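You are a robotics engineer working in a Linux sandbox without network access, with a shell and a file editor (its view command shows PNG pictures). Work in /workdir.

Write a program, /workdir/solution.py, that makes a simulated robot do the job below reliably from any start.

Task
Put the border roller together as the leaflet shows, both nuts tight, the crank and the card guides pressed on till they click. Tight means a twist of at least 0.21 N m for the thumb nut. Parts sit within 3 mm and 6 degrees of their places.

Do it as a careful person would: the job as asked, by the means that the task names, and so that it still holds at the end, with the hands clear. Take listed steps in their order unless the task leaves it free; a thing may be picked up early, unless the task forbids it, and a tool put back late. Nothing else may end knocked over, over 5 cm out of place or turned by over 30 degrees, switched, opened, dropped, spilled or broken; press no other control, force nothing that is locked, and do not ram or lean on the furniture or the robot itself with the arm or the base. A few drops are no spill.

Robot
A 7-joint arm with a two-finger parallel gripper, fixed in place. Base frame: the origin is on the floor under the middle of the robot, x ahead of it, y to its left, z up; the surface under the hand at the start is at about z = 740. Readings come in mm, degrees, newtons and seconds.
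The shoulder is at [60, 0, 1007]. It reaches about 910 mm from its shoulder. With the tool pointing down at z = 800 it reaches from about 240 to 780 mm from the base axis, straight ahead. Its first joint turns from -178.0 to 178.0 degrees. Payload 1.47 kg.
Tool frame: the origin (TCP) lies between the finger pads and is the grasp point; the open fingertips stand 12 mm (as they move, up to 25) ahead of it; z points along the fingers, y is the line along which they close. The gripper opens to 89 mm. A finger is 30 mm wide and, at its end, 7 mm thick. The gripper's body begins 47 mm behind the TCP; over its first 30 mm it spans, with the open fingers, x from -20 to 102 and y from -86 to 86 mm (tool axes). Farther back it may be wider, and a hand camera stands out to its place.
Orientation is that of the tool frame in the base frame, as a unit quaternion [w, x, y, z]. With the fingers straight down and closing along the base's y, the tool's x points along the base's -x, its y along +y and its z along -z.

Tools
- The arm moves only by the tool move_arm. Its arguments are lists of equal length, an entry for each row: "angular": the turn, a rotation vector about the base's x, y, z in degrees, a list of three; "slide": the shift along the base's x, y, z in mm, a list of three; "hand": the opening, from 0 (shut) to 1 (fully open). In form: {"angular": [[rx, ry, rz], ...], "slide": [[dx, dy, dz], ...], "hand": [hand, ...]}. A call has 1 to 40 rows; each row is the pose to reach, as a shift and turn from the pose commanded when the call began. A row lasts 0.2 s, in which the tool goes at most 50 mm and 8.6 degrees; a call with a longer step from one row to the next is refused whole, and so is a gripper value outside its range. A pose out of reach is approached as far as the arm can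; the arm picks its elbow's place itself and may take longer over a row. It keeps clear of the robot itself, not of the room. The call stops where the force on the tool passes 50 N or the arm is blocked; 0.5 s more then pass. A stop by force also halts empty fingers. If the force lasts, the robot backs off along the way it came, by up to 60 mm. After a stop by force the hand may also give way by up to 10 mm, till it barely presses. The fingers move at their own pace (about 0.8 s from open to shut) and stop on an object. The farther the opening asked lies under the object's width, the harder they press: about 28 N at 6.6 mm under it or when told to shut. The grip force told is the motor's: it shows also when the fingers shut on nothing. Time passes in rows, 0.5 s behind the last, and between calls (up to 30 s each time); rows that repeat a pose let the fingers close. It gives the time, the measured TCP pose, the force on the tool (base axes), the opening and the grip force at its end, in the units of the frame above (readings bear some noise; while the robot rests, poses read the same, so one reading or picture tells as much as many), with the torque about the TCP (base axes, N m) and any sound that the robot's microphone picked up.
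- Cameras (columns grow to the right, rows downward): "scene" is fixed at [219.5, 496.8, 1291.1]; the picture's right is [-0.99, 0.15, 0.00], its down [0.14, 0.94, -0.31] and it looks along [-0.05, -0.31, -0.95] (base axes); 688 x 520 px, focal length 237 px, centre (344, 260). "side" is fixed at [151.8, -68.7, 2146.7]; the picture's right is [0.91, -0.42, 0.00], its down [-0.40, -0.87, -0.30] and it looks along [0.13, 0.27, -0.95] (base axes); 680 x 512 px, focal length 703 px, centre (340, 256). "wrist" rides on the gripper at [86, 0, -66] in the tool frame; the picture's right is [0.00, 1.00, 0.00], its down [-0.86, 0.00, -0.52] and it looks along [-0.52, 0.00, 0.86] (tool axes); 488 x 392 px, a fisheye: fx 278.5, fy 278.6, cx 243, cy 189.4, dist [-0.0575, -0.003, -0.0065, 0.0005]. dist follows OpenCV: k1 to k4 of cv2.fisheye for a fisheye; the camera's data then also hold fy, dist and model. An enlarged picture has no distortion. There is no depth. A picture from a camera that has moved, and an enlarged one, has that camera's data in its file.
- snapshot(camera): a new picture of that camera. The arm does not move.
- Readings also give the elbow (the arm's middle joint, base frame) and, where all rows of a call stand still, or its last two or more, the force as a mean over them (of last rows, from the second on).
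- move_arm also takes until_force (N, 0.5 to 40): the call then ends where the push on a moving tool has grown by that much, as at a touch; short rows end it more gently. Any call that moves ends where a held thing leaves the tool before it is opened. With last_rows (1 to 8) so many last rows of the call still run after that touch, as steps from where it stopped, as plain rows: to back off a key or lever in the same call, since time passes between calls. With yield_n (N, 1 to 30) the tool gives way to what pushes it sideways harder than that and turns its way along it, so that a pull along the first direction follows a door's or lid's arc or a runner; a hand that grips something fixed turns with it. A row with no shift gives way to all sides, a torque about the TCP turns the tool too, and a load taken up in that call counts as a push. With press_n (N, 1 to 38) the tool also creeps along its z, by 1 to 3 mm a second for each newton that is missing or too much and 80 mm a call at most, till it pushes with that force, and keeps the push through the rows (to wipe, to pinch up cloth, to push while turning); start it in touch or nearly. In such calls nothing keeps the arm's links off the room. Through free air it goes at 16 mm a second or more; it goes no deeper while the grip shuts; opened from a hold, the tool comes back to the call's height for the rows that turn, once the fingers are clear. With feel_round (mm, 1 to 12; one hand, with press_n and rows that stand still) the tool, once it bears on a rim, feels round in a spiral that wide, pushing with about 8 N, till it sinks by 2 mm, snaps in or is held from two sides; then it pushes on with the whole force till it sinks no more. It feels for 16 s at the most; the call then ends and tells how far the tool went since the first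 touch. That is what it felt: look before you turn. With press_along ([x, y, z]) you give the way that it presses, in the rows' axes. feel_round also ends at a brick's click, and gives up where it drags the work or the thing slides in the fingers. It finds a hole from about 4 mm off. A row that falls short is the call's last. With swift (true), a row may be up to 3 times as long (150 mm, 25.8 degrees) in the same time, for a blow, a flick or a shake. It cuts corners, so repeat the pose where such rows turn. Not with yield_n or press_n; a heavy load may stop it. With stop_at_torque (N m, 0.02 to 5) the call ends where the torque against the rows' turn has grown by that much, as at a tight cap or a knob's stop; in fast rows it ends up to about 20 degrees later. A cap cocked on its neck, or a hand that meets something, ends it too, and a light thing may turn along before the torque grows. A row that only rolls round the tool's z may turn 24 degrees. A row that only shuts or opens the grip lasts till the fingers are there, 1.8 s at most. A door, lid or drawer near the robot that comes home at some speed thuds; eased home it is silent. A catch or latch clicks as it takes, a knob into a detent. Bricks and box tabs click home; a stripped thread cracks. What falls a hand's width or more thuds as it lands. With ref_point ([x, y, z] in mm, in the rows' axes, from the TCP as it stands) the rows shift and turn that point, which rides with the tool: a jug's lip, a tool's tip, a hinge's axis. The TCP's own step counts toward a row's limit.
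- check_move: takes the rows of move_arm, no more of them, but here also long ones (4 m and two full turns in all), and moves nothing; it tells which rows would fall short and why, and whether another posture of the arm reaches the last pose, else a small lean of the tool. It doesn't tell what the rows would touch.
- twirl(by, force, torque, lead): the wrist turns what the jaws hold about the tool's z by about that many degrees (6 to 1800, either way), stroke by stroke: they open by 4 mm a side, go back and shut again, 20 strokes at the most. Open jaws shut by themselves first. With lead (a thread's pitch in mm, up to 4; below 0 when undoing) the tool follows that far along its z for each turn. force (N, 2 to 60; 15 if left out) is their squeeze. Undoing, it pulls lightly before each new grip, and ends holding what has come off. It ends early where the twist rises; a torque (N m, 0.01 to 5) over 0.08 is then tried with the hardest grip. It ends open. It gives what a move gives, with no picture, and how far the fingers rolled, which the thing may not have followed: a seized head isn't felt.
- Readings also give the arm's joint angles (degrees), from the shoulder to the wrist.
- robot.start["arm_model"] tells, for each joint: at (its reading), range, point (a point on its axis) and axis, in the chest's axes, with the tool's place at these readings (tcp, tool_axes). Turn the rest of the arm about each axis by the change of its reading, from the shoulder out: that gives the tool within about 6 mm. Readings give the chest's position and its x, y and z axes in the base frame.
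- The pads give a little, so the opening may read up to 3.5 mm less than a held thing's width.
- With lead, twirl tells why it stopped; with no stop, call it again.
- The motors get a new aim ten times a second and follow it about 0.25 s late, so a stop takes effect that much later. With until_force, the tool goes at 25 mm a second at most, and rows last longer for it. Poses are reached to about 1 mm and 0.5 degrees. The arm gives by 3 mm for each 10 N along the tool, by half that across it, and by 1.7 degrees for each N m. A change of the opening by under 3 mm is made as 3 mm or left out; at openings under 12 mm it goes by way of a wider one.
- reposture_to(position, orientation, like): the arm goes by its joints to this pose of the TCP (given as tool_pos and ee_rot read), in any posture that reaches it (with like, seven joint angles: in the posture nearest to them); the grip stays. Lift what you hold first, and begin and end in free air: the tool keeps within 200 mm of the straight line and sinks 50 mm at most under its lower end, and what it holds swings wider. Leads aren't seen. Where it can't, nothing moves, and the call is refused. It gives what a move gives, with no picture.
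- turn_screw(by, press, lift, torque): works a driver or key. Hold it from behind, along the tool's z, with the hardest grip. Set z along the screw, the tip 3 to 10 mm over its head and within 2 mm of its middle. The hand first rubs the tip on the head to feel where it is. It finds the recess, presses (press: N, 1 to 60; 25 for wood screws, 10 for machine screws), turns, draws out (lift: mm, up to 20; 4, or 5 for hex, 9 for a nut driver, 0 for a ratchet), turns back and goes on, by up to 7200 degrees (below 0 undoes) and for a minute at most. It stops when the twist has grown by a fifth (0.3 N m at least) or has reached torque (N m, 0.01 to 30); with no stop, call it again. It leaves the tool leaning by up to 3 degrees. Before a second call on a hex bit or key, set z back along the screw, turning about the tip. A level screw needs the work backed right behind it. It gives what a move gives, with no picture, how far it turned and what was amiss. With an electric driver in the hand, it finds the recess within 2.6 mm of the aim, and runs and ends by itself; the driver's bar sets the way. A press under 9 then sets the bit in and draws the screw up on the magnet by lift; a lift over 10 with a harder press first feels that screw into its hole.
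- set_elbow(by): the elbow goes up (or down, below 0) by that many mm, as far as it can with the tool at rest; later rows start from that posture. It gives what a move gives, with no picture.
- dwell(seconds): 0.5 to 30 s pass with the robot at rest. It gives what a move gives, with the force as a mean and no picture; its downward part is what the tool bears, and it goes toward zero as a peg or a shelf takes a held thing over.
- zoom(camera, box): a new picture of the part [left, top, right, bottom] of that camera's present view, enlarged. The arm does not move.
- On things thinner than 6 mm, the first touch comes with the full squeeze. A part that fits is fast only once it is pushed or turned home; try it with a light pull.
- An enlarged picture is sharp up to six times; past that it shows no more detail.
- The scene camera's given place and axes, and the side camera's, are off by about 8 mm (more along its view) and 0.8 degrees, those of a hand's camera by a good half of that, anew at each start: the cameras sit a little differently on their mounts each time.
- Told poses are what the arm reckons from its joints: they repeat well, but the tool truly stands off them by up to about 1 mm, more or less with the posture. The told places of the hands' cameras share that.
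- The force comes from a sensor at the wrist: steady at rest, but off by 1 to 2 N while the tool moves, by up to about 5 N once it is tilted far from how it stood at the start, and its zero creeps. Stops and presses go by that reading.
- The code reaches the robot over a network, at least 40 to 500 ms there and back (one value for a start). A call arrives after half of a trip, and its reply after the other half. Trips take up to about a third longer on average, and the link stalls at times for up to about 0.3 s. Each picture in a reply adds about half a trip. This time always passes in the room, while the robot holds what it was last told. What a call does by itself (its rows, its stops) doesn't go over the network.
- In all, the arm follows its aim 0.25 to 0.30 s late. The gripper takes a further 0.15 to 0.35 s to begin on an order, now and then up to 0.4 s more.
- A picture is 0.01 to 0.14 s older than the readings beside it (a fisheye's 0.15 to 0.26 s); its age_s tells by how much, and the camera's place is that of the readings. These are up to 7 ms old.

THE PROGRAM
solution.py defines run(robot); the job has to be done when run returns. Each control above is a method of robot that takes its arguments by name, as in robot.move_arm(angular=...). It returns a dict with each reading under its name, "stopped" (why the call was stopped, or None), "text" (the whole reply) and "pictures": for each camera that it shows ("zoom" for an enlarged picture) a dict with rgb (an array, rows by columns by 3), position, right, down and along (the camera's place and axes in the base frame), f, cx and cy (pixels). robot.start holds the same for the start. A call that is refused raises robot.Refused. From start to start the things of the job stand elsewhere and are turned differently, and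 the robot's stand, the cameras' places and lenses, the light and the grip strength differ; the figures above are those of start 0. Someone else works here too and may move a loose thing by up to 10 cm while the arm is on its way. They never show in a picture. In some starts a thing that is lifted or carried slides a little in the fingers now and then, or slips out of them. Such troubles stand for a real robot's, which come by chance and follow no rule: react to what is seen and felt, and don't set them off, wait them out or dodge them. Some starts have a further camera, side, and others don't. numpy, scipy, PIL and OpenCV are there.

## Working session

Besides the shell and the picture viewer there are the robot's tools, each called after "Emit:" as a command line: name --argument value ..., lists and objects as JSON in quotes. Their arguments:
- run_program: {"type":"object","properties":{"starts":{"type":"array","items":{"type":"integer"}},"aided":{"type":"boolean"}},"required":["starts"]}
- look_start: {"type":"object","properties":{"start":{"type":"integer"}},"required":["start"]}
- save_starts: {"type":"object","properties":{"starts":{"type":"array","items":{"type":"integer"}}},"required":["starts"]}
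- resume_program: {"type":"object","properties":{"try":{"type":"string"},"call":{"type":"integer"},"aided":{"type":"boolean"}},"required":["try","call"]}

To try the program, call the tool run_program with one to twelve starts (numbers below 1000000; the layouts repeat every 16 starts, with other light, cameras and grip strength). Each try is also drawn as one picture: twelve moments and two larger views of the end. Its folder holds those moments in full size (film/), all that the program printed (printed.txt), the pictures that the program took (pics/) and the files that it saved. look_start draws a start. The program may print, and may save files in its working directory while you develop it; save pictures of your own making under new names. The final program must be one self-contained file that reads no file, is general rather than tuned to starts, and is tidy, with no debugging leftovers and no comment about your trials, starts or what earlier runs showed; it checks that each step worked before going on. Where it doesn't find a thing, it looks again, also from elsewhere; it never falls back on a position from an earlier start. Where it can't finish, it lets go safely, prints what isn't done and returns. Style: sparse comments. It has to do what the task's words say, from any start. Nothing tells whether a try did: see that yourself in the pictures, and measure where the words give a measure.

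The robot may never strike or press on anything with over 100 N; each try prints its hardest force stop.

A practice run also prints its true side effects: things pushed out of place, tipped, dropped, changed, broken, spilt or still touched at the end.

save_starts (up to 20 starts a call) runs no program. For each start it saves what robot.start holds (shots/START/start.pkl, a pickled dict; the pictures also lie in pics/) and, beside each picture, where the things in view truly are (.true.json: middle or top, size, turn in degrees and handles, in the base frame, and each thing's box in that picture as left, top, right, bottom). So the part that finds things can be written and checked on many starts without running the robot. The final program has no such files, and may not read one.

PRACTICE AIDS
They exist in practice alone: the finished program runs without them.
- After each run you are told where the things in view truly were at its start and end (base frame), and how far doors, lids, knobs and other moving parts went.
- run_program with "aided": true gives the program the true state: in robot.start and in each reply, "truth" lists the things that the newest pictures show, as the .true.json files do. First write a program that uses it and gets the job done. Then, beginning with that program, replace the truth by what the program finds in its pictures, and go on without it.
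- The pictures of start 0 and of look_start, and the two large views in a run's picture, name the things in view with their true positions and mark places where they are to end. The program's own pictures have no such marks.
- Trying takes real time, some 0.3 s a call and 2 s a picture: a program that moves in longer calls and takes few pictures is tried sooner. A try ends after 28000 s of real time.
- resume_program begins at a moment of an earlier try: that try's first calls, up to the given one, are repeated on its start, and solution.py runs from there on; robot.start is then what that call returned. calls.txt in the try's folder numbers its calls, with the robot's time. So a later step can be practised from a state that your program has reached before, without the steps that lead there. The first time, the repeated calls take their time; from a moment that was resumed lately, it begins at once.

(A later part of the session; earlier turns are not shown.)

```bash
cd /workdir/dev; cat p7_hand.py
```

```text
# ---------------------------------------------------------------- taking parts and laying them down

@dataclass
class Grasp:
    """A tool pose to grip at and, if the part is only to be laid down again, the one to let go at."""
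    tool: np.ndarray
    width: float
    opening: float
    to: np.ndarray = None


def opening_for(width, tight):
    return min(width + (7 if tight else 14), FULL_WIDTH)


class Handler(Bench):
    def refit(self, thing, views):
        """Bring a thing's pose up to close views; it lies flat unless they show otherwise."""
        kind, screens = thing.kind, self.obstacles(thing, clutter=False)
        T, share = fit_part(views, kind, thing.T, (4, 4, 3, 8, 8, 8), 4, screens)
        if share < 0.8 and not kind.lookalikes():
            ray = thing.middle - views[-1].frame[:3, 3]
            starts = [about(thing.middle, rot(thing.T[:3, :3] @ axis, tilt)) @ thing.T for axis in (X, Y) for tilt in (-24, 24)]
            for start in starts + [shifted(thing.T, side * MAT * ray / ray[2]) for side in SIDES]:
                other = fit(views, kind.shape, start, (4, 4, 3, 12, 12, 8), 4, screens)
                T, share = max((T, share), (other[0], other[1] - 0.04), key=lambda f: f[1])
        rest, twin, tilt = kind.rest_of(T)
        if tilt < 8:
            flat = about(kind.middle(T), swing(twin[:3, :3] @ kind.rests[rest][2], Z)) @ T
            drop = min((level - kind.bottom(flat) for level in (self.floor, self.floor - MAT)), key=abs)
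            if abs(drop) < 3:
                ray = kind.middle(flat) - views[-1].frame[:3, 3]
                flat = shifted(flat, ray * drop / ray[2])
            loose = (2, 2, 0.02 if abs(drop) < 3 else 2, 0.01, 0.01, 3)
            flat, flat_share = fit(views, kind.shape, flat, loose, 2, screens)
            if flat_share > share - (0.15 if tilt < 3.5 else 0.04):
                T, share = flat, flat_share
        return T, share

    def look_at(self, thing, margin):
        return self.arm.view_of(apply(thing.T, thing.kind.shape.vertices), margin)

    def examine(self, thing, yaw):
        """Look at a thing from near by; returns the view if it is still about there."""
        kind = thing.kind
        self.arm.jaws(FULL_WIDTH)
        self.travel(self.vantage(thing.middle, 170 + kind.shape.radius / 2, yaw, 62))
        view = self.look_at(thing, 40)
        rivals = [thing] + [other for other in Chart(view, self.floor, self.fixed()).find(kind)
                            if np.linalg.norm(other.middle - thing.middle) < kind.shape.radius + 8]
        self.things.remove(thing)
        fits = [self.refit(rival, [view]) for rival in rivals]
        T, share = max(fits, key=lambda f: f[1] - 0.04 * bool(kind.rest_of(f[0])[0]))
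        log('examine', kind.name, [round(f[1], 2) for f in fits], kind.rest_of(T)[::2], kind.middle(T))
        rest, T, tilt = kind.rest_of(T)
        if share < (0.6 if rest or tilt > 5 or len(rivals) == 1 else 0.48):
            return None
        thing.T, thing.merit, thing.sure = T, max(thing.merit, share), True
        self.things.append(thing)
        return view

    def can_take(self, thing, opening, clutter=True):
        """A test of whether the open hand fits round a thing."""
        obstacles = self.obstacles(thing, clutter and thing.kind not in (PLAIN, DOTTED))
        floor = max(min(self.floor, max(thing.kind.bottom(thing.T), self.floor - MAT)) + 0.5, thing.felt)

        def fits(T):
            return (not self.is_barred(T, opening) and self.clear(T, opening, 1, obstacles, floor=floor - 3)
                    and self.clear(T, opening, 0.5, [(thing.kind.shape, thing.T)], floor=floor))

        return fits

    def is_barred(self, T, opening):
        """Whether the hand has met something unknown on its way to about this pose."""
        return any(width < opening + 1 and reach(T, B) < 6 and abs(T[:, 1] @ B[:, 1]) > 0.9 and T[:, 2] @ B[:, 2] > 0.98
                   for B, width in self.barred)

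    def final_grasp(self, thing, places):
        """The grip with which a thing can go straight to its place, if there is one."""
        kind = thing.kind
        if kind.rest_of(thing.T)[0] > (kind is CRANK):
            return None
        for tight in (False, True):
            options = []
            for i, (grip, width) in enumerate(kind.grips):
                opening = opening_for(width, tight)
                if np.isfinite(places[i]):
                    poses = [T @ grip for T in kind.variants(thing.T) if (T @ grip)[2, 2] < -0.3]
                    tool, cost = self.easiest(poses, (0, 15, 35), self.can_take(thing, opening))
                    if tool is not None:
                        options.append((cost + places[i], Grasp(tool, width, opening)))
            if options:
                return min(options, key=lambda option: option[0])[1]
        return None

    def usable_grips(self, thing, rest, tight=False, clutter=True):
        """The grips, best first, that can take a thing for laying it down in a rest: (its pose, grip, width)."""
        kind = thing.kind
        now, T, _ = kind.rest_of(thing.T)
        floor = max(kind.bottom(T), min(self.floor, thing.middle[2] - 2), thing.felt) - T[2, 3]
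        grips = kind.passing_grips(tuple(T[2, :3].round(2)), round(floor, 1), tuple(kind.release(now, rest)[2]))
        options = list(product(kind.variants(T) if abs(T[2, 2]) > 0.95 else [T], grips))
        if options:
            cost = self.postures([P @ grip for P, (_, grip, _) in options])[1] + [grip[0] for _, grip in options]
            for i in np.argsort(cost)[:np.isfinite(cost).sum()]:
                P, (_, grip, width) = options[i]
                fits = self.can_take(thing, opening_for(width, tight), clutter)
                if fits(P @ grip) and self.easiest([P @ grip], (15, 35), fits)[0] is not None:
                    yield P, grip, width

    def free_spots(self, thing):
        """Bare places on the mat for a thing, the roomiest and handiest first."""
        spots = apply(self.leaflet, [(x, y, 0) for x in range(-320, 321, 20) for y in range(-380, -20, 20)])
        spots = spots[np.argsort(np.abs(np.linalg.norm((spots - self.arm.kin.shoulder)[:, :2], axis=1) - 500))]
        rooms = [(chart.room('seen', spots), chart.room('mat', spots)) for chart in self.charts]
        chosen, obstacles = [], self.obstacles(thing)
        for radius in thing.kind.shape.radius + np.array([10, 0, -7]):
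            bare, around = np.zeros(len(spots), bool), np.vstack([ring(r, 6, n=24) for r in np.linspace(3, radius, 6)])
            for seen, mat in rooms:
                bare = np.where(seen > radius, mat > radius, bare)
            for spot in spots[bare]:
                if all(np.linalg.norm(spot - other) > 45 for other in chosen) and not touching(around + spot, obstacles, 4):
                    chosen.append(spot)
        return chosen[:16]

    def passing_grasp(self, thing, places, clutter=True):
        """A grip for laying a thing down where and how it can be taken better."""
        kind, now, spots = thing.kind, thing.kind.rest_of(thing.T)[0], self.free_spots(thing)
        for rest, tight in product(kind.better_rests(now) + [now], (False, True)):
            for T, grip, width in islice(self.usable_grips(thing, rest, tight, clutter), 6):
                to = self.spot_for(thing, now, rest, grip, opening_for(width, tight), spots, places)
                if to is not None:
                    return Grasp(T @ grip, width, opening_for(width, tight), to)
        return None

    def spot_for(self, thing, now, rest, grip, opening, spots, places):
        """The tool pose for laying a thing down so that, given `places`, its next grip is possible."""
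        kind, obstacles, was = thing.kind, self.obstacles(thing), (thing.T, thing.felt)
        laid, let_go = ([kind.lying(rot(Z, yaw) @ R, spot) for spot in spots for yaw in range(0, 360, 30)]
                        for R in (kind.rests[rest], kind.release(now, rest)))
        if not laid:
            return None
        cost = self.postures([T @ grip for T in let_go])[1] + np.arange(len(laid)) // 12 * 0.15
        if kind is GUIDES and not rest:
            cost += self.postures([T @ kind.grips[0][0] for T in laid])[1]
        try:
            for i in np.argsort(cost)[:min(40, np.isfinite(cost).sum())]:
                thing.T, thing.felt = laid[i], -np.inf
                if all(self.clear(shifted(let_go[i] @ grip, lift * Z), opening, 4, obstacles, floor=self.floor - 3)
                       for lift in (0, 30)) and (not places or self.final_grasp(thing, places) or any(
                           next(self.usable_grips(thing, better), None) for better in kind.better_rests(rest))):
                    return let_go[i] @ grip
        finally:
            thing.T, thing.felt = was
        return None

    def way_out(self, thing):
        """How the shut fingers can push a thing that is hemmed in toward more room: (tool pose, shift)."""
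        obstacles, skin = self.obstacles(thing), apply(thing.T, thing.kind.shape.skin)
        around = np.vstack([apply(T, shape.skin) for shape, T in obstacles])
        around, floor, pushes = around[around[:, 2] < self.floor + 45], max(self.floor + 3, thing.felt), []
        for yaw, far in product(range(0, 360, 10), (30, 45, 60)):
            shift = rot(Z, yaw) @ X * far
            x, y, _ = apply(inv(self.leaflet), thing.middle + shift)
            if abs(x) < 330 and -360 < y < 0 and not any(touching(skin + shift * i / 8, obstacles, -1) for i in range(1, 9)):
                (dx, dy, _), room = (around - thing.middle - shift).T, np.full(8, thing.kind.shape.radius + 30)
                np.minimum.at(room, (np.arctan2(dy, dx) // (np.pi / 4)).astype(int), np.hypot(dx, dy))
                beyond = max(0, np.linalg.norm((thing.middle + shift - self.arm.kin.shoulder)[:2]) - 650)
                pushes.append((room.mean() - far / 50 - beyond / 3, shift))
        for margin, (_, shift) in product((5, 2.5, 0.5), sorted(pushes, key=lambda push: -push[0])[:24]):
            way, poses, leans = unit(shift), [], list(product((0, -15, 15, -30, 30), range(0, 360, 90)))
            for lean, roll in leans:
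                T = pose(R=rot(way, lean) @ rot(Z, heading(way) + roll) @ DOWN)
                tips = apply(T, hand(0).skin)
                height = tips[:, 2] - tips[:, 2].min()
                across = (thing.middle - tips[height < 8].mean(0)) * [1, 1, 0]
                lane = skin[np.abs((skin - thing.middle) @ np.cross(Z, way)) < (10 if roll % 180 == 0 else 18)]
                behind = (lane @ way).min() - 3 - (tips[height < 20] @ way).max() - across @ way
                poses.append(shifted(T, across + behind * way + (floor - tips[:, 2].min()) * Z))

            def free(T):
                return not self.is_barred(T, 0) and self.clear(T, 0, 1, [(thing.kind.shape, thing.T)]) and all(
                    self.clear(shifted(T, shift * i / 5), 0, margin, obstacles, floor=self.floor) for i in range(6))

            tool, _ = self.easiest(poses, (0, 15, 35), free, [abs(lean) / 10 for lean, _ in leans])
            if tool is not None:
                return tool, shift
        return None

    def nudge(self, thing):
        """Push a thing that lies on the bench out into the open; returns whether there was a way to."""
        arm, push = self.arm, thing.kind.bottom(thing.T) < self.floor + 3 and self.way_out(thing)
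        if not push:
            return False
        tool, shift = push
        self.travel(shifted(tool, 35 * Z), 0)
        arm.settle(shifted(tool, 35 * Z))
        if arm.feel(-35 * Z, 4) and arm.T[2, 3] > tool[2, 3] + 3:
            self.barred.append((tool, 0))
        else:
            arm.feel(shift, 8)
        log('nudge', shift, offset(tool, arm.T))
        arm.rise(60)
        self.look_round(thing.middle + shift)
        return True

    def next_thing(self, kind):
        """The likeliest thing of a kind; the bench is looked over again while there is no likely one."""
        def worth(thing):
            doubts = sum(other is kind and np.linalg.norm(place - thing.middle) < 20 for other, place in self.doubts)
            return thing.merit - 0.12 * doubts

        for least in (0.4, 0.34, 0.34, 0.28, 0.28, 0.0)[self.searches:]:
            best = max((thing for thing in self.things if thing.kind is kind), key=worth, default=None)
            if best and worth(best) > least:
                return best
            self.searches += 1
            if self.searches in (2, 5):
                self.search_base(kind)
            elif self.searches < 5:
                self.survey(self.searches)
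        raise Stuck(f'no {kind.name} is to be had')

    def search_base(self, kind):
        """Look for a part that has fallen onto the base or onto what stands on it."""
        arm, middle, fixed, views, guesses = self.arm, apply(self.base, 45 * Z), self.fixed(), [], []
        colours, mounted = kind.colour.split(), [(BASE, np.eye(4))] + self.mounted
        levels = {DECK} | {int(apply(T, other.shape.vertices)[:, 2].max()) for other, T in self.mounted
                           if other in (BLOCKS, FEED, PADS, TOP)}
        arm.jaws(FULL_WIDTH)
        for yaw, elevation in ((180, 90), (100, 60), (260, 60)):
            self.travel(self.vantage(middle, 290, self.bearing(middle) + yaw, elevation))
            views.append(arm.view_of(apply(self.base, BASE.shape.vertices), 20))
            for level in levels:
                chart = Chart(views[-1], self.floor + level)
                for other, T in mounted:
                    if other.colour.split()[0] == colours[0]:
                        chart.erase(colours, other.shape, self.base @ T)
                guesses += [thing for thing in chart.find(kind, 0.1) if np.linalg.norm(thing.middle - middle) < 130]
        starts = [about(thing.middle, rot(thing.T[:3, :3] @ axis, tilt)) @ thing.T
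                  for thing in sorted(guesses, key=lambda thing: -thing.merit)[:10]
                  for axis, tilt in ((X, 0), (X, -30), (X, 30), (Y, -30), (Y, 30))]
        starts += [shifted(self.base @ STEPS[len(self.mounted)].place, lift * Z) for lift in (0, 10, 20, 30)]
        fits = [fit(views, kind.shape, T, (6, 6, 6, 15, 15, 10), 6, fixed) for T in starts]
        for T, share in sorted(fits, key=lambda f: -f[1]):
            core = (kind.middle(T) + 2 * apply(T, kind.shape.skin)) / 3
            if share > 0.5 and not touching(core, [(other.shape, self.base @ P) for other, P in self.mounted], -2) and (
                    max(self.shows_colour(view, kind, T) for view in views) > 0.4):
                log('on base', share, kind.middle(T), kind.rest_of(T)[::2])
                note(kind, views, T, 'onbase')
                self.things.append(Thing(kind, stub_first(views, T) if kind is DOTTED else T, 1.0))
                return

    def look_round(self, point):
        """Take stock afresh of the things about a place."""
        self.arm.jaws(FULL_WIDTH)
        self.overlook(np.r_[point[:2], self.floor], 330)
        chart = Chart(self.arm.view([118, 50, 368, 300]), self.floor, self.fixed())
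        self.charts.append(chart)
        self.things = [thing for thing in self.things if not chart.holds(thing)]
        self.take_stock(self.detect(chart))

    def fetch(self, kind, places):
        """Take a part of this kind with a grip that it can be mounted with."""
        nudges = 0
        for _ in range(15):
            thing = self.next_thing(kind)
            grasp = self.final_grasp(thing, places)
            upright = grasp and grasp.tool[2, 2] < -0.8
            first = self.examine(thing, heading(-grasp.tool[:, 0]) if upright else self.bearing(thing.middle) + 180)
            self.doubts.append((kind, thing.middle))
            if first is None:
                self.look_round(thing.middle)
                continue
            grasp = self.final_grasp(thing, places) or self.passing_grasp(thing, places)
            if grasp is None and nudges < 4 and self.nudge(thing):
                nudges += 1
                self.doubts.pop()
                continue
            grasp = grasp or self.passing_grasp(thing, places, clutter=False)
            if grasp is None:
                log('no grasp')
                self.doubts += [(kind, thing.middle)] * 3
            elif self.take(thing, grasp, first):
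                self.doubts.pop()
                self.barred, self.searches = [], 0
                if grasp.to is None:
                    return
                self.lay_down(grasp.to, grasp.opening)
        raise Mishap(f'the {kind.name} could not be taken')

    def take(self, thing, grasp, first):
        arm, kind = self.arm, thing.kind
        self.travel(shifted(grasp.tool, 35 * Z), grasp.opening)
        second = self.look_at(thing, 10)
        T, share = fit([second], kind.shape, thing.T, (6, 6, 0.1, 0.2, 0.2, 8), 4, self.obstacles(thing, clutter=False))
        if share < 0.45 or reach(T, thing.T) > 5:
            log('moved?', share, offset(thing.T, T))
            arm.rise(40)
            return False
        if kind is not GUIDES:
            T, share = self.refit(thing, [first, second])
        log('take', grasp.to is None, 'lean %.0f' % angle(grasp.tool[:3, 2], -Z), round(share, 2), offset(thing.T, T), kind.middle(T))
        note(kind, [first, second], T, 'mat')
        if kind.miss(T, thing.T)[1] > 30:
            thing.T = T
            arm.rise(40)
            return False
        if kind.spin is not None:
            T = pose(T[:3, 3], swing(thing.T[:3, :3] @ kind.spin, T[:3, :3] @ kind.spin) @ thing.T[:3, :3])
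        tool, thing.T = T @ inv(thing.T) @ grasp.tool, T
        arm.settle(shifted(tool, 35 * Z))
        if arm.feel(-35 * Z, 4):
            short = arm.T[2, 3] - tool[2, 3]
            log('touched', short)
            if short > 1.5:
                tips = apply(arm.T, hand(grasp.width).skin)[:, 2].min()
                arm.rise(60)
                if tips < self.floor + 1.5:
                    thing.felt = tips + 1
                else:
                    self.barred.append((tool, grasp.opening))
                    self.look_round(thing.middle)
                return False
            tool = shifted(arm.T, 0.7 * Z)
        arm.settle(tool)
        if not arm.grip(grasp.width):
            log('no grip', arm.width)
            arm.jaws(grasp.opening)
            arm.rise(60)
            return False
        self.things.remove(thing)
        self.held, self.held_width, self.held_rest = Thing(kind, inv(arm.T) @ T), arm.width, kind.rest_of(T)[0]
        self.held.T = shifted(self.held.T, -(inv(arm.T) @ tool)[1, 3] * Y)
        log('gripped', arm.width, offset(arm.T, tool))
        arm.go(shifted(arm.T, 36 * Z), 8)
        return True

    def check_held(self):
        """Measure how the part sits in the fingers."""
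        held, arm = self.held, self.arm
        shape, T = held.kind.shape, arm.T @ held.T
        view = arm.view_of(apply(T, shape.vertices), 10)
        axes = pose(apply(T, shape.middle), arm.T[:3, :3])
        steady, _ = fit([view], shape, T, (0.7, 0.7, 0.4, 0.1, 0.4, 0.4), 3, axes=axes)
        found, share = fit([view], shape, T, (3, 1, 3, 0.3, 6, 0.5), 3, axes=axes)
        for tilt, shift in product((0, -15, 15, -30, 30, -45, 45), (0 * X, 7 * X, -7 * X, 7 * Z, 7 * (Z - X), 7 * (Z + X))):
            if share > (0.75 if abs(tilt) < 20 else 0.6):
                break
            moved = arm.T @ pose(shift, rot(Y, tilt)) @ held.T
            for span in (5, 2):
                moved, other = fit([view], shape, moved, (5, 1, 5, 0.3, 8, 0.5), span,
                                   axes=pose(apply(moved, shape.middle), arm.T[:3, :3]))
            found, share = max((found, share), (moved, other - 0.05 - abs(tilt) / 500), key=lambda f: f[1])
        log('held', offset(axes, steady @ inv(T) @ axes), round(share, 2), offset(axes, found @ inv(T) @ axes))
        note(held.kind, [view], steady, 'held')
        slid = np.linalg.norm(held.kind.middle(steady) - axes[:3, 3]) > 1.7 or apart(found, T)[1] > 3.5 or (
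            np.linalg.norm(held.kind.middle(found) - axes[:3, 3]) > 3)
        if share > 0.35:
            held.T = inv(arm.T) @ (found if slid else steady)

    def lay_down(self, tool, opening):
        """Set the held part on the mat; if it has turned in the fingers, as level as the hand's room allows."""
        arm, kind, obstacles = self.arm, self.held.kind, self.obstacles()
        laid = tool @ self.held.T
        self.travel(shifted(tool, 45 * Z))
        self.check_held()
        poses = [between(tool, laid @ inv(self.held.T), t) for t in (1, 0.7, 0.4, 0)]
        poses = [shifted(T, (self.floor - kind.bottom(T @ self.held.T)) * Z) for T in poses]
        tool, _ = self.easiest(poses, (0, 45), lambda T: self.clear(T, opening, 1, obstacles, floor=self.floor), [0, 9, 18, 27])
        tool = poses[-1] if tool is None else tool
        if max(apart(arm.T, shifted(tool, 45 * Z))) > 2:
            arm.go(shifted(tool, 45 * Z))
        if not arm.feel((tool[2, 3] + 10 - arm.T[2, 3]) * Z, 5):
            arm.feel(-13 * Z, 2, 2.5)
        log('laid', arm.T[2, 3] - tool[2, 3])
        self.balked = arm.T[2, 3] > tool[2, 3] + 7 and not self.balked
        if self.balked:
            self.clutter.append((Shape([rod(25, 0, 20)]), pose([*kind.middle(laid)[:2], self.floor])))
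            raise Mishap('the place for laying the part down is taken')
        self.things.append(Thing(kind, laid, 1.0))
        self.let_go(opening)

    def put_aside(self):
        """Lay what the hand holds on a bare place, if possible the way it lay before."""
        kind, opening = self.held.kind, self.arm.width + 8
        thing = Thing(kind, self.arm.T @ self.held.T)
        spots = self.free_spots(thing)
        for rest in sorted(range(len(kind.rests)), key=lambda rest: rest != self.held_rest):
            tool = self.spot_for(thing, rest, rest, inv(self.held.T), opening, spots, None)
            if tool is not None:
                return self.lay_down(tool, opening)
        raise Mishap(f'there is no room to put the {kind.name} down')

    def let_go(self, opening):
        self.held = None
        self.arm.jaws(opening)
        self.arm.rise(45)
```

```bash
cd /workdir/dev; cat p1_geom.py p2_parts.py
```

```text
"""Assembles the border roller.

Every part is a small 3-D model that is matched to the hand camera's pictures: on the table, in the
fingers and in its place. Lengths are in mm, angles in degrees, poses are 4 x 4 matrices.
"""
from dataclasses import dataclass
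from functools import cached_property, lru_cache
from itertools import islice, product

import cv2
import numpy as np
from scipy.optimize import least_squares
from scipy.spatial import ConvexHull
from scipy.spatial.transform import Rotation

X, Y, Z = np.eye(3)


# ---------------------------------------------------------------- poses

def unit(v):
    return v / np.maximum(np.linalg.norm(v, axis=-1, keepdims=True), 1e-12)


def rot(axis, degrees):
    return Rotation.from_rotvec(np.asarray(axis, float) * degrees, degrees=True).as_matrix()


def rotvec(R):
    return Rotation.from_matrix(R).as_rotvec(degrees=True)


def pose(p=(0, 0, 0), R=None):
    T = np.eye(4)
    T[:3, 3] = p
    if R is not None:
        T[:3, :3] = R
    return T


def turn(axis, degrees):
    return pose(R=rot(axis, degrees))


def inv(T):
    return pose(-T[:3, :3].T @ T[:3, 3], T[:3, :3].T)


def apply(T, points):
    return np.asarray(points, float) @ T[:3, :3].T + T[:3, 3]


def step(d):
    """The pose of a small shift (mm) and turn (degrees)."""
    return pose(d[:3], rot(d[3:], 1))


def offset(A, B):
    """Shift and turn from pose A to pose B, in A's axes."""
    D = inv(A) @ B
    return np.r_[D[:3, 3], rotvec(D[:3, :3])]


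def heading(v):
    return float(np.degrees(np.arctan2(v[1], v[0])))


def wrap(a):
    return (a + 180) % 360 - 180


def angle(a, b):
    return float(np.degrees(np.arccos(np.clip(unit(a) @ unit(b), -1, 1))))


def reach(A, B):
    return float(np.linalg.norm(A[:3, 3] - B[:3, 3]))


def apart(A, B):
    return reach(A, B), float(np.linalg.norm(offset(A, B)[3:]))


def shifted(T, by):
    return pose(T[:3, 3] + by, T[:3, :3])


def between(A, B, t):
    return pose(A[:3, 3] + t * (B[:3, 3] - A[:3, 3]), rot(rotvec(B[:3, :3] @ A[:3, :3].T), t) @ A[:3, :3])


def swing(a, b):
    """The least rotation that takes direction a to direction b."""
    axis = np.cross(a, b)
    if np.linalg.norm(axis) < 1e-6:
        axis = np.cross(a, Y if abs(a[1]) < 0.9 else X)
    return rot(unit(axis), angle(a, b))


def about(point, R):
    return pose(point - R @ point, R)


# ---------------------------------------------------------------- shapes

def rect(w, d, z, at=(0, 0), corner=0.0):
    if not corner:
        return np.array([[at[0] + i * w / 2, at[1] + j * d / 2, z] for i, j in ((1, 1), (-1, 1), (-1, -1), (1, -1))])
    centres = rect(w - 2 * corner, d - 2 * corner, z, at)
    return np.array([c + corner * rot(Z, 90 * k + a)[:, 0] for k, c in enumerate(centres) for a in range(0, 91, 18)])


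def ring(r, z, at=(0, 0), n=32):
    a = np.arange(n) * 2 * np.pi / n
    return np.c_[at[0] + r * np.cos(a), at[1] + r * np.sin(a), np.full(n, float(z))]


def box(w, d, z0, z1, at=(0, 0), corner=0.0, bevel=0.0):
    loops = [rect(w, d, z0, at, corner), rect(w, d, z1 - bevel, at, corner)]
    if bevel:
        loops.append(rect(w - 2 * bevel, d - 2 * bevel, z1, at, corner and corner - bevel))
    return np.vstack(loops)


def lathe(profile, at=(0, 0)):
    return np.vstack([ring(r, z, at) for r, z in profile])


def rod(r, z0, z1, at=(0, 0), bevels=(0, 0)):
    lo, hi = bevels
    return lathe([(r - lo, z0)] * bool(lo) + [(r, z0 + lo), (r, z1 - hi)] + [(r - hi, z1)] * bool(hi), at)


def along_x(points):
    return points[:, [2, 0, 1]]


class Shape:
    """Convex solids, and closed lines (with their face's normal) that are drawn on them."""

    def __init__(self, solids, lines=(), creased=False):
        self.solids, self.lines, self.planes, edges, start = list(solids), list(lines), [], [], 0
        for points in solids:
            hull = ConvexHull(points)
            normals = hull.equations[:, :3]
            self.planes.append(np.unique(hull.equations.round(5), axis=0))
            for i, (corners, neighbours) in enumerate(zip(hull.simplices, hull.neighbors)):
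                for k, j in enumerate(neighbours):
                    if j > i and normals[i] @ normals[j] < 0.9999:
                        edges.append((*(np.delete(corners, k) + start), *normals[i], *normals[j], 0))
            start += len(points)
        for points, normal in lines:
            n = len(points)
            edges += [(start + i, start + (i + 1) % n, *normal, *normal, 1) for i in range(n)]
            start += n
        self.vertices = np.vstack(list(solids) + [points for points, _ in lines])
        edges = np.array(edges)
        self.ends, self.left, self.right = edges[:, :2].astype(int), edges[:, 2:5], edges[:, 5:8]
        self.drawn = edges[:, 8] > 0
        self.sharp = (np.einsum('ij,ij->i', self.left, self.right) < 0.5) & creased
        self.balls = [(s.mean(0), np.linalg.norm(s - s.mean(0), axis=1).max()) for s in solids]
        self.low, self.high = self.vertices.min(0), self.vertices.max(0)
        self.middle = (self.low + self.high) / 2
        self.radius = np.linalg.norm(self.vertices - self.middle, axis=1).max()

    @cached_property
    def skin(self):
        """The corners, and points all over the surface about 3 mm apart (more on large things)."""
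        pitch, points = max(3.0, self.radius / 36), list(self.solids)
        for solid in self.solids:
            for corners in solid[ConvexHull(solid).simplices]:
                n = int(np.ptp(corners, axis=0).max() * 1.5 / pitch) + 2
                a, b = np.triu_indices(n)
                points.append(np.c_[a, b - a, n - 1 - b] @ corners / (n - 1))
        points = np.vstack(points)
        return points[np.unique((points / pitch).round(), axis=0, return_index=True)[1]]

    @cached_property
    def seams(self):
        """For 16 stretches of each edge, whether two solids meet flush there, so that nothing shows."""
        def inside(p):
            return np.any([(p @ planes[:, :3].T + planes[:, 3]).max(-1) < 0 for planes in self.planes], axis=0)

        points = np.linspace(*self.vertices[self.ends.T], 33, axis=1)[:, 1::2]
        left, right = 0.3 * self.left[:, None], 0.3 * self.right[:, None]
        covered = inside(points + left - right) | inside(points - left + right)
        return covered & ~inside(points + left + right) & ~self.drawn[:, None]

    def hides(self, eye, points, slack=0.3):
        """Which points lie behind this shape, seen from the eye (all in its own axes)."""
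        hidden, rays = np.zeros(len(points), bool), unit(points - eye)
        for planes, (centre, radius) in zip(self.planes, self.balls):
            near = np.flatnonzero(((centre - eye) ** 2).sum() - (rays @ (centre - eye)) ** 2 < radius ** 2)
            gap = planes[:, :3] @ eye + planes[:, 3] + slack
            rate = (points[near] - eye) @ planes[:, :3].T
            t = -gap / np.where(np.abs(rate) < 1e-9, 1e-9, rate)
            hidden[near] |= np.where(rate < 0, t, 0).max(1) < np.where(rate >= 0, t, 1).min(1).clip(max=1)
        return hidden

    def touches(self, points, margin):
        points = points[((points > self.low - margin) & (points < self.high + margin)).all(1)]
        for planes, (centre, radius) in zip(self.planes, self.balls):
            near = points[((points - centre) ** 2).sum(1) < (radius + margin) ** 2]
            if ((near @ planes[:, :3].T + planes[:, 3]).max(1) < margin).any():
                return True
        return False

    def outline(self, eye, spacing):
        """Evenly spread places on the edges that show from the eye: (edge, fraction along it)."""
        a, b = self.vertices[self.ends[:, 0]], self.vertices[self.ends[:, 1]]
        view = unit(eye - a)
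        left, right = np.einsum('ij,ij->i', view, self.left), np.einsum('ij,ij->i', view, self.right)
        inner = (np.minimum(left, right) > 0.12) & (self.drawn | self.sharp)
        edges = np.flatnonzero((left * right < 0) | inner)
        length = np.linalg.norm(np.cross(b - a, view), axis=1)[edges]
        total = np.cumsum(length)
        s = np.arange(spacing / 2, total[-1], spacing)
        k = np.searchsorted(total, s)
        edges, t = edges[k], 1 - (total[k] - s) / length[k]
        real = ~self.seams[edges, (t * 16).astype(int).clip(0, 15)]
        return edges[real], t[real]
# ---------------------------------------------------------------- the kit

SIDES = (-1, 1)
POST_X, POST_Y, POST_TOP = 55.0, 17.0, 105.0
DECK, BLOCK, NOTCH, PAD, BRIDGE, TABLE, SLOT = 18.0, 26.5, 15.0, 8.0, 12.0, 40.0, 7.0
MAT, CRADLE = 6.0, 7.5
LYING = (6, 6, 1.5, 2, 2, 8)


def finger_reach(width):
    """How far the fingertips stand ahead of the TCP."""
    return np.sqrt(55 ** 2 - (width / 2 - 8.9) ** 2) - 29.8


@lru_cache(None)
def hand_shape(width, whole):
    tip, solids = finger_reach(width), []
    for side in SIDES:
        for half, corners in (
                (15, [(0, 0), (7, 0), (7, 17), (0, 17)]),
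                (15, [(0, 16), (13, 16), (14, 37), (0, 37)]),
                (18, [(2, 36), (15, 36), (46, 62), (52, 80), (36, 90), (-2, 72)])):
            solids.append(np.array([[x, side * (width / 2 + out), tip - back]
                                    for out, back in corners for x in (-half, half)]))
    if not whole:
        return Shape(solids + [box(70, 130, -120, -42)])
    solids += [np.vstack([rect(46, 100, -49), rect(58, 106, -85), rect(78, 96, -150)]),
               box(84, 112, -250, -150, corner=38), box(26, 46, -144, -83, (-45, 0)), box(36, 32, -96, -48, (87, 0)),
               np.vstack([rect(24, 14, -75, (84, 0)), rect(24, 14, -132, (38, 0))])]
    return Shape(solids)


def hand(width, whole=True):
    """The gripper at an opening: whole, or only what can hide things from its camera."""
    return hand_shape(round(width), whole)


def grip_pose(point, closing, approach, width, depth, aside=0.0):
    """The tool pose that has `point` at `depth` behind the fingertips and `aside` of the pads' middle."""
    R = np.column_stack([np.cross(closing, approach), closing, approach])
    return pose(np.asarray(point, float) - R @ [aside, 0, finger_reach(width) - depth], R)


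def patch(*ranges):
    return np.array(list(product(*(np.linspace(a, b, int((b - a) / 1.5) + 1) for a, b in ranges))))


class Kind:
    """A kind of part.

    rests: the directions that can point up when it lies still, the one that it is taken from first.
    faces: (closing axis, width, points between the two faces) for any grip that only moves it.
    grips: (point, closing axis, approach, width, depth) for the grips that it is mounted with.
    topple: how far short of a better rest it may be let go, as it then tips over by itself.
    """

    def __init__(self, name, shape, colour, rests, faces=(), grips=(), mirror=True, spin=None, coloured=None, topple=0):
        self.name, self.shape, self.colour, self.faces, self.spin, self.topple = name, shape, colour, faces, spin, topple
        self.coloured = shape if coloured is None else Shape([shape.solids[coloured]])
        self.twins = [np.eye(4), turn(Z, 180)] if mirror else [np.eye(4)]
        normals = -ConvexHull(np.vstack(shape.solids)).equations[:, :3]
        ups = [up if spin is not None else normals[(normals @ up).argmax()] for up in rests]
        self.rests = [swing(up, Z) for up in ups]
        self.grips = [(grip_pose(point, side * closing, approach, width, depth), width)
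                      for point, closing, approach, width, depth in grips for side in SIDES]

    def lookalikes(self):
        """Sets of moves that lead to poses whose outline is easily taken for the true one's."""
        if self.spin is None or not self.spin[0]:
            return []
        return [[pose(shift * Y, rot(Z, yaw)) for shift, yaw in product((0, -3, 3), (0, -4, 4))],
                [pose(shift * X) for shift in (0, -7, 7)]]

    def tidy(self, T):
        """The same placing, with a round part spun so that its y axis lies level."""
        if self.spin is None or abs(T[2, :3] @ self.spin) > 0.9:
            return T
        up = T[2, :3] - self.spin * (T[2, :3] @ self.spin)
        wanted = Z if self.spin[0] else X
        return T @ turn(self.spin, np.degrees(np.arctan2(np.cross(wanted, up) @ self.spin, wanted @ up)))

    def variants(self, T):
        T = self.tidy(T)
        if self.spin is not None and abs(T[2, :3] @ self.spin) > 0.9:
            return [T @ turn(self.spin, a) for a in range(0, 360, 20)]
        return [T @ S for S in self.twins]

    def rest_of(self, T):
        """The nearest rest, the twin of the pose that is nearest to it, and the tilt from it."""
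        tilt, rest, k = min((angle((self.tidy(T) @ S)[2, :3], R[2]), i, k)
                            for i, R in enumerate(self.rests) for k, S in enumerate(self.twins))
        return rest, self.tidy(T) @ self.twins[k], tilt

    def better_rests(self, rest):
        """The rests, a quarter turn from this one, that come before it."""
        return [i for i in range(rest) if angle(self.rests[i][2], self.rests[rest][2]) < 120]

    def release(self, now, rest):
        """How the part is held when it is let go on its way from one rest to another."""
        return self.rests[rest] @ rot(unit(np.cross(self.rests[now][2], self.rests[rest][2])), self.topple)

    @lru_cache(None)
    def passing_grips(self, up, floor, then):
        """Grips that clear the floor both as the part lies and as it is laid down: (cost, grip, width).

        `up` and `then` point up at these two times, in the part's axes; `floor` is the floor's place along `up`.
        """
        ups, options = np.array([up, then]), []
        floors = np.array([floor, (self.shape.vertices @ ups[1]).min()])
        for rank, (closing, width, points) in enumerate(self.faces):
            if abs(ups[0] @ closing) > 0.45 or abs(ups[1] @ closing) > 0.2:
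                continue
            down = -unit(ups[0] - closing * (ups[0] @ closing))
            for side, lean, zone in product(SIDES, range(-65, 66, 5), (range(-6, 7, 2), (-14, -12), (12, 14))):
                approach = rot(closing, lean) @ down
                R = np.column_stack([np.cross(side * closing, approach), side * closing, approach])
                tilts = np.degrees(np.arctan2(ups @ R[:, 0], -ups @ approach))
                if tilts.min() < -33 or tilts.max() > 66:
                    continue
                depth, aside = np.array(list(product(range(-2, 13), zone))).T
                tips = points.mean(0) + depth[:, None] * approach - aside[:, None] * R[:, 0]
                local = (points - tips[:, None]) @ R
                worth = np.mean((np.abs(local[..., 0]) < 14.5) & (local[..., 2] < -0.5), axis=1) - np.abs(aside) / 200
                worth *= (tips @ ups.T - 15 * np.abs(ups @ R[:, 0]) - floors).min(1) > 1.2
                k = len(worth) - 1 - worth[::-1].argmax()
                grip = grip_pose(points.mean(0), side * closing, approach, width, depth[k], aside[k])
                if worth[k] > 0.2 and not self.shape.touches(apply(grip, hand(width + 2).skin), 0):
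                    cost = np.abs(tilts).sum() / 25 + max(0, -tilts.min() - 20) / 8 + 3 * max(0, 0.7 - worth[k])
                    options.append((cost + abs(aside[k]) / 20 + 2 * rank * (self in (GUIDES, CRANK)), grip, width))
        return options

    def lying(self, R, place):
        """The pose, turned by R, with the part's middle over a place on a surface."""
        middle = R @ self.shape.middle
        return pose(np.asarray(place) - [middle[0], middle[1], (self.shape.vertices @ R[2]).min()], R)

    def middle(self, T):
        return apply(T, self.shape.middle)

    def bottom(self, T):
        return apply(T, self.shape.vertices)[:, 2].min()

    def miss(self, T, goal):
        """The distance and angle between two poses, symmetry aside."""
        if self.spin is None:
            return min(((reach(T, goal), apart(T @ S, goal)[1]) for S in self.twins), key=lambda m: m[1])
        return reach(T, goal), min(angle((T @ S)[:3, :3] @ self.spin, goal[:3, :3] @ self.spin) for S in self.twins)


def holes(radius, z, places):
    return [(ring(radius, z, at), Z) for at in places]


def table_kind(name, colour, lines):
    solids = [box(86, 44, TABLE - 5.1, TABLE)] + [box(5, 36.2, 0, TABLE - 5.1, (i * 36, 0)) for i in SIDES]
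    faces = [(Y, 44, patch((-20, 20), (0, 0), (34.5, 40))), (X, 77, patch((0, 0), (-18, 18), (0, 30)))]
    faces += [(Y, 36, patch((i * 36 - 2.5, i * 36 + 2.5), (0, 0), (0, 30))) for i in SIDES]
    faces += [(Z, 40, patch((i * 36 - 2.5, i * 36 + 2.5), (-18, 18), (20, 20))) for i in SIDES]
    return Kind(name, Shape(solids, lines, creased=True), colour, [Z, X + 0.13 * Z, Y + 0.11 * Z, -Z], faces,
                [((0, 0, TABLE), Y, -Z, 44, 9)])


def roller_kind(name, colour, long):
    solids = [rod(13, -46, 46, bevels=(0.8, 0.8)), rod(5, -64, 64, bevels=(0.5, 0.5))] + [rod(3.9, 64, 81, bevels=(0, 1.2))] * long
    return Kind(name, Shape([along_x(s) for s in solids]), colour, [Z], [(Y, 26, patch((-25, 25), (0, 0), (0, 0)))],
                [((0, 0, 0), Y, -Z, 26, 7)], mirror=not long, spin=X, coloured=0)


POSTS = [(0, j * POST_Y) for j in SIDES]
CORNERS = [(i * POST_X, j * POST_Y) for i in SIDES for j in SIDES]
GUIDE_HOLES = [(i * 24, 0) for i in SIDES]

BASE = Kind('base', Shape(
    [box(140, 176, 0.6, DECK, corner=4.4, bevel=0.5)]
    + [rod(3.9, DECK, POST_TOP if x * y > 0 else 89.4, (x, y), (0, 1.2)) for x, y in CORNERS],
    [(rect(6.2, 37.3, DECK, (i * 36, j * 54)), Z) for i in SIDES for j in SIDES]
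    + [(rect(120.4, 5.2, DECK + 0.2, (0, -82.6)), Z)]), 'purple lilac', [Z], mirror=False, coloured=0)
BLOCKS = Kind('bearing block', Shape(
    [box(16.2, 50.2, 0, NOTCH)] + [box(16.2, 19.7, NOTCH, 25, (0, j * 15.25)) for j in SIDES],
    holes(4.5, 25, POSTS)), 'yellow brass', [Z, X, Y, -Z],
    [(Y, 50, patch((-8, 8), (0, 0), (0, 26))), (X, 16, patch((0, 0), (-25, 25), (0, 26))),
     (Z, 26, patch((-8, 8), (-25, 25), (13, 13)))],
    [((0, 0, BLOCK), Y, -Z, 50, 8.5)])
PADS = Kind('pressure pad', Shape([box(16, 50, 0, PAD, bevel=1)], holes(4.4, PAD - 1, POSTS)), 'red', [Z, X],
            [(Y, 50, patch((-8, 8), (0, 0), (0, 7))), (X, 16, patch((0, 0), (-25, 25), (0, 7)))],
            [((0, 0, PAD), Y, -Z, 50, 6.5)], topple=40)
TOP = Kind('top bridge', Shape([box(130, 50, 0, BRIDGE, corner=4.3, bevel=1.1)], holes(4.5, BRIDGE - 1.1, CORNERS)),
           'purple lilac', [Z], [(Y, 50, patch((-25, 25), (0, 0), (0, 11)))], [((0, 0, BRIDGE), Y, -Z, 50, 9.5)])
FEED = table_kind('feed table', 'white chalk', holes(3.2, TABLE, GUIDE_HOLES))
EXIT = table_kind('exit table', 'teal aqua', [])
PLAIN = roller_kind('plain roller', 'black soot', False)
DOTTED = roller_kind('dotted roller', 'dotted', True)
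NUTS = Kind('thumb nut', Shape([rod(8.5, 0, 8.3), rod(15.25, 8.3, 18.3, bevels=(1.4, 1.4))], holes(4.75, 18.3, [(0, 0)])),
            'black knob', [Z, X, -Z], [(Y, 30, patch((0, 0), (0, 0), (9, 17)))], [((0, 0, 18), Y, -Z, 30, 10)],
            mirror=False, spin=Z)
GUIDES = Kind('card guide', Shape([rod(6.92, 0, 15.9, bevels=(0.5, 0.5)), rod(2.9, -5.7, 0, bevels=(1, 0))]), 'yellow', [X, -Z],
              [(Y, 14, patch((0, 0), (0, 0), (0.7, 15.3))), (Z, 22, patch((-3, 3), (-3, 3), (5.1, 5.1)))],
              mirror=False, spin=Z, topple=30)
GUIDES.grips = [(grip_pose((-5.5, 0, 10.5), -Y, rot(Y, -65) @ -X, 14, 0, -15), 14)]
CRANK = Kind('crank', Shape(
    [along_x(s) for s in (rod(9, 0, 16), np.vstack([rod(9, 16, 23), rod(8.9, 16, 23, (40, 0))]),
                          rod(8.9, 23, 55, (40, 0), (0, 2)))], [(along_x(ring(4.3, 0)), -X)]),
    'purple lilac', [Z, -Z],
    [(Y, 58, patch((10, 32), (20, 20), (0, 0))), (Y, 18, patch((28, 52), (40, 40), (0, 0))),
     (X, 23, patch((11.5, 11.5), (-6, 6), (-6, 6))), (X, 39, patch((35.5, 35.5), (34, 46), (-6, 6)))],
    [((26, 20, 0), Y, side * Z, 58, 6.5) for side in SIDES], mirror=False, coloured=2)

KIT = {BLOCKS: 4, PADS: 2, TOP: 1, FEED: 1, EXIT: 1, PLAIN: 1, DOTTED: 1, NUTS: 2, GUIDES: 2, CRANK: 1}
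LEAFLET = Shape([np.array([[i * 222, y, z] for i in SIDES for y, z in ((-7.5, 0), (145, 265), (200, 0))])])


class Thing:
    def __init__(self, kind, T, merit=0.0):
        self.kind, self.T, self.merit = kind, T, merit
        self.sure, self.felt = True, -np.inf

    @property
    def middle(self):
        return self.kind.middle(self.T)
```

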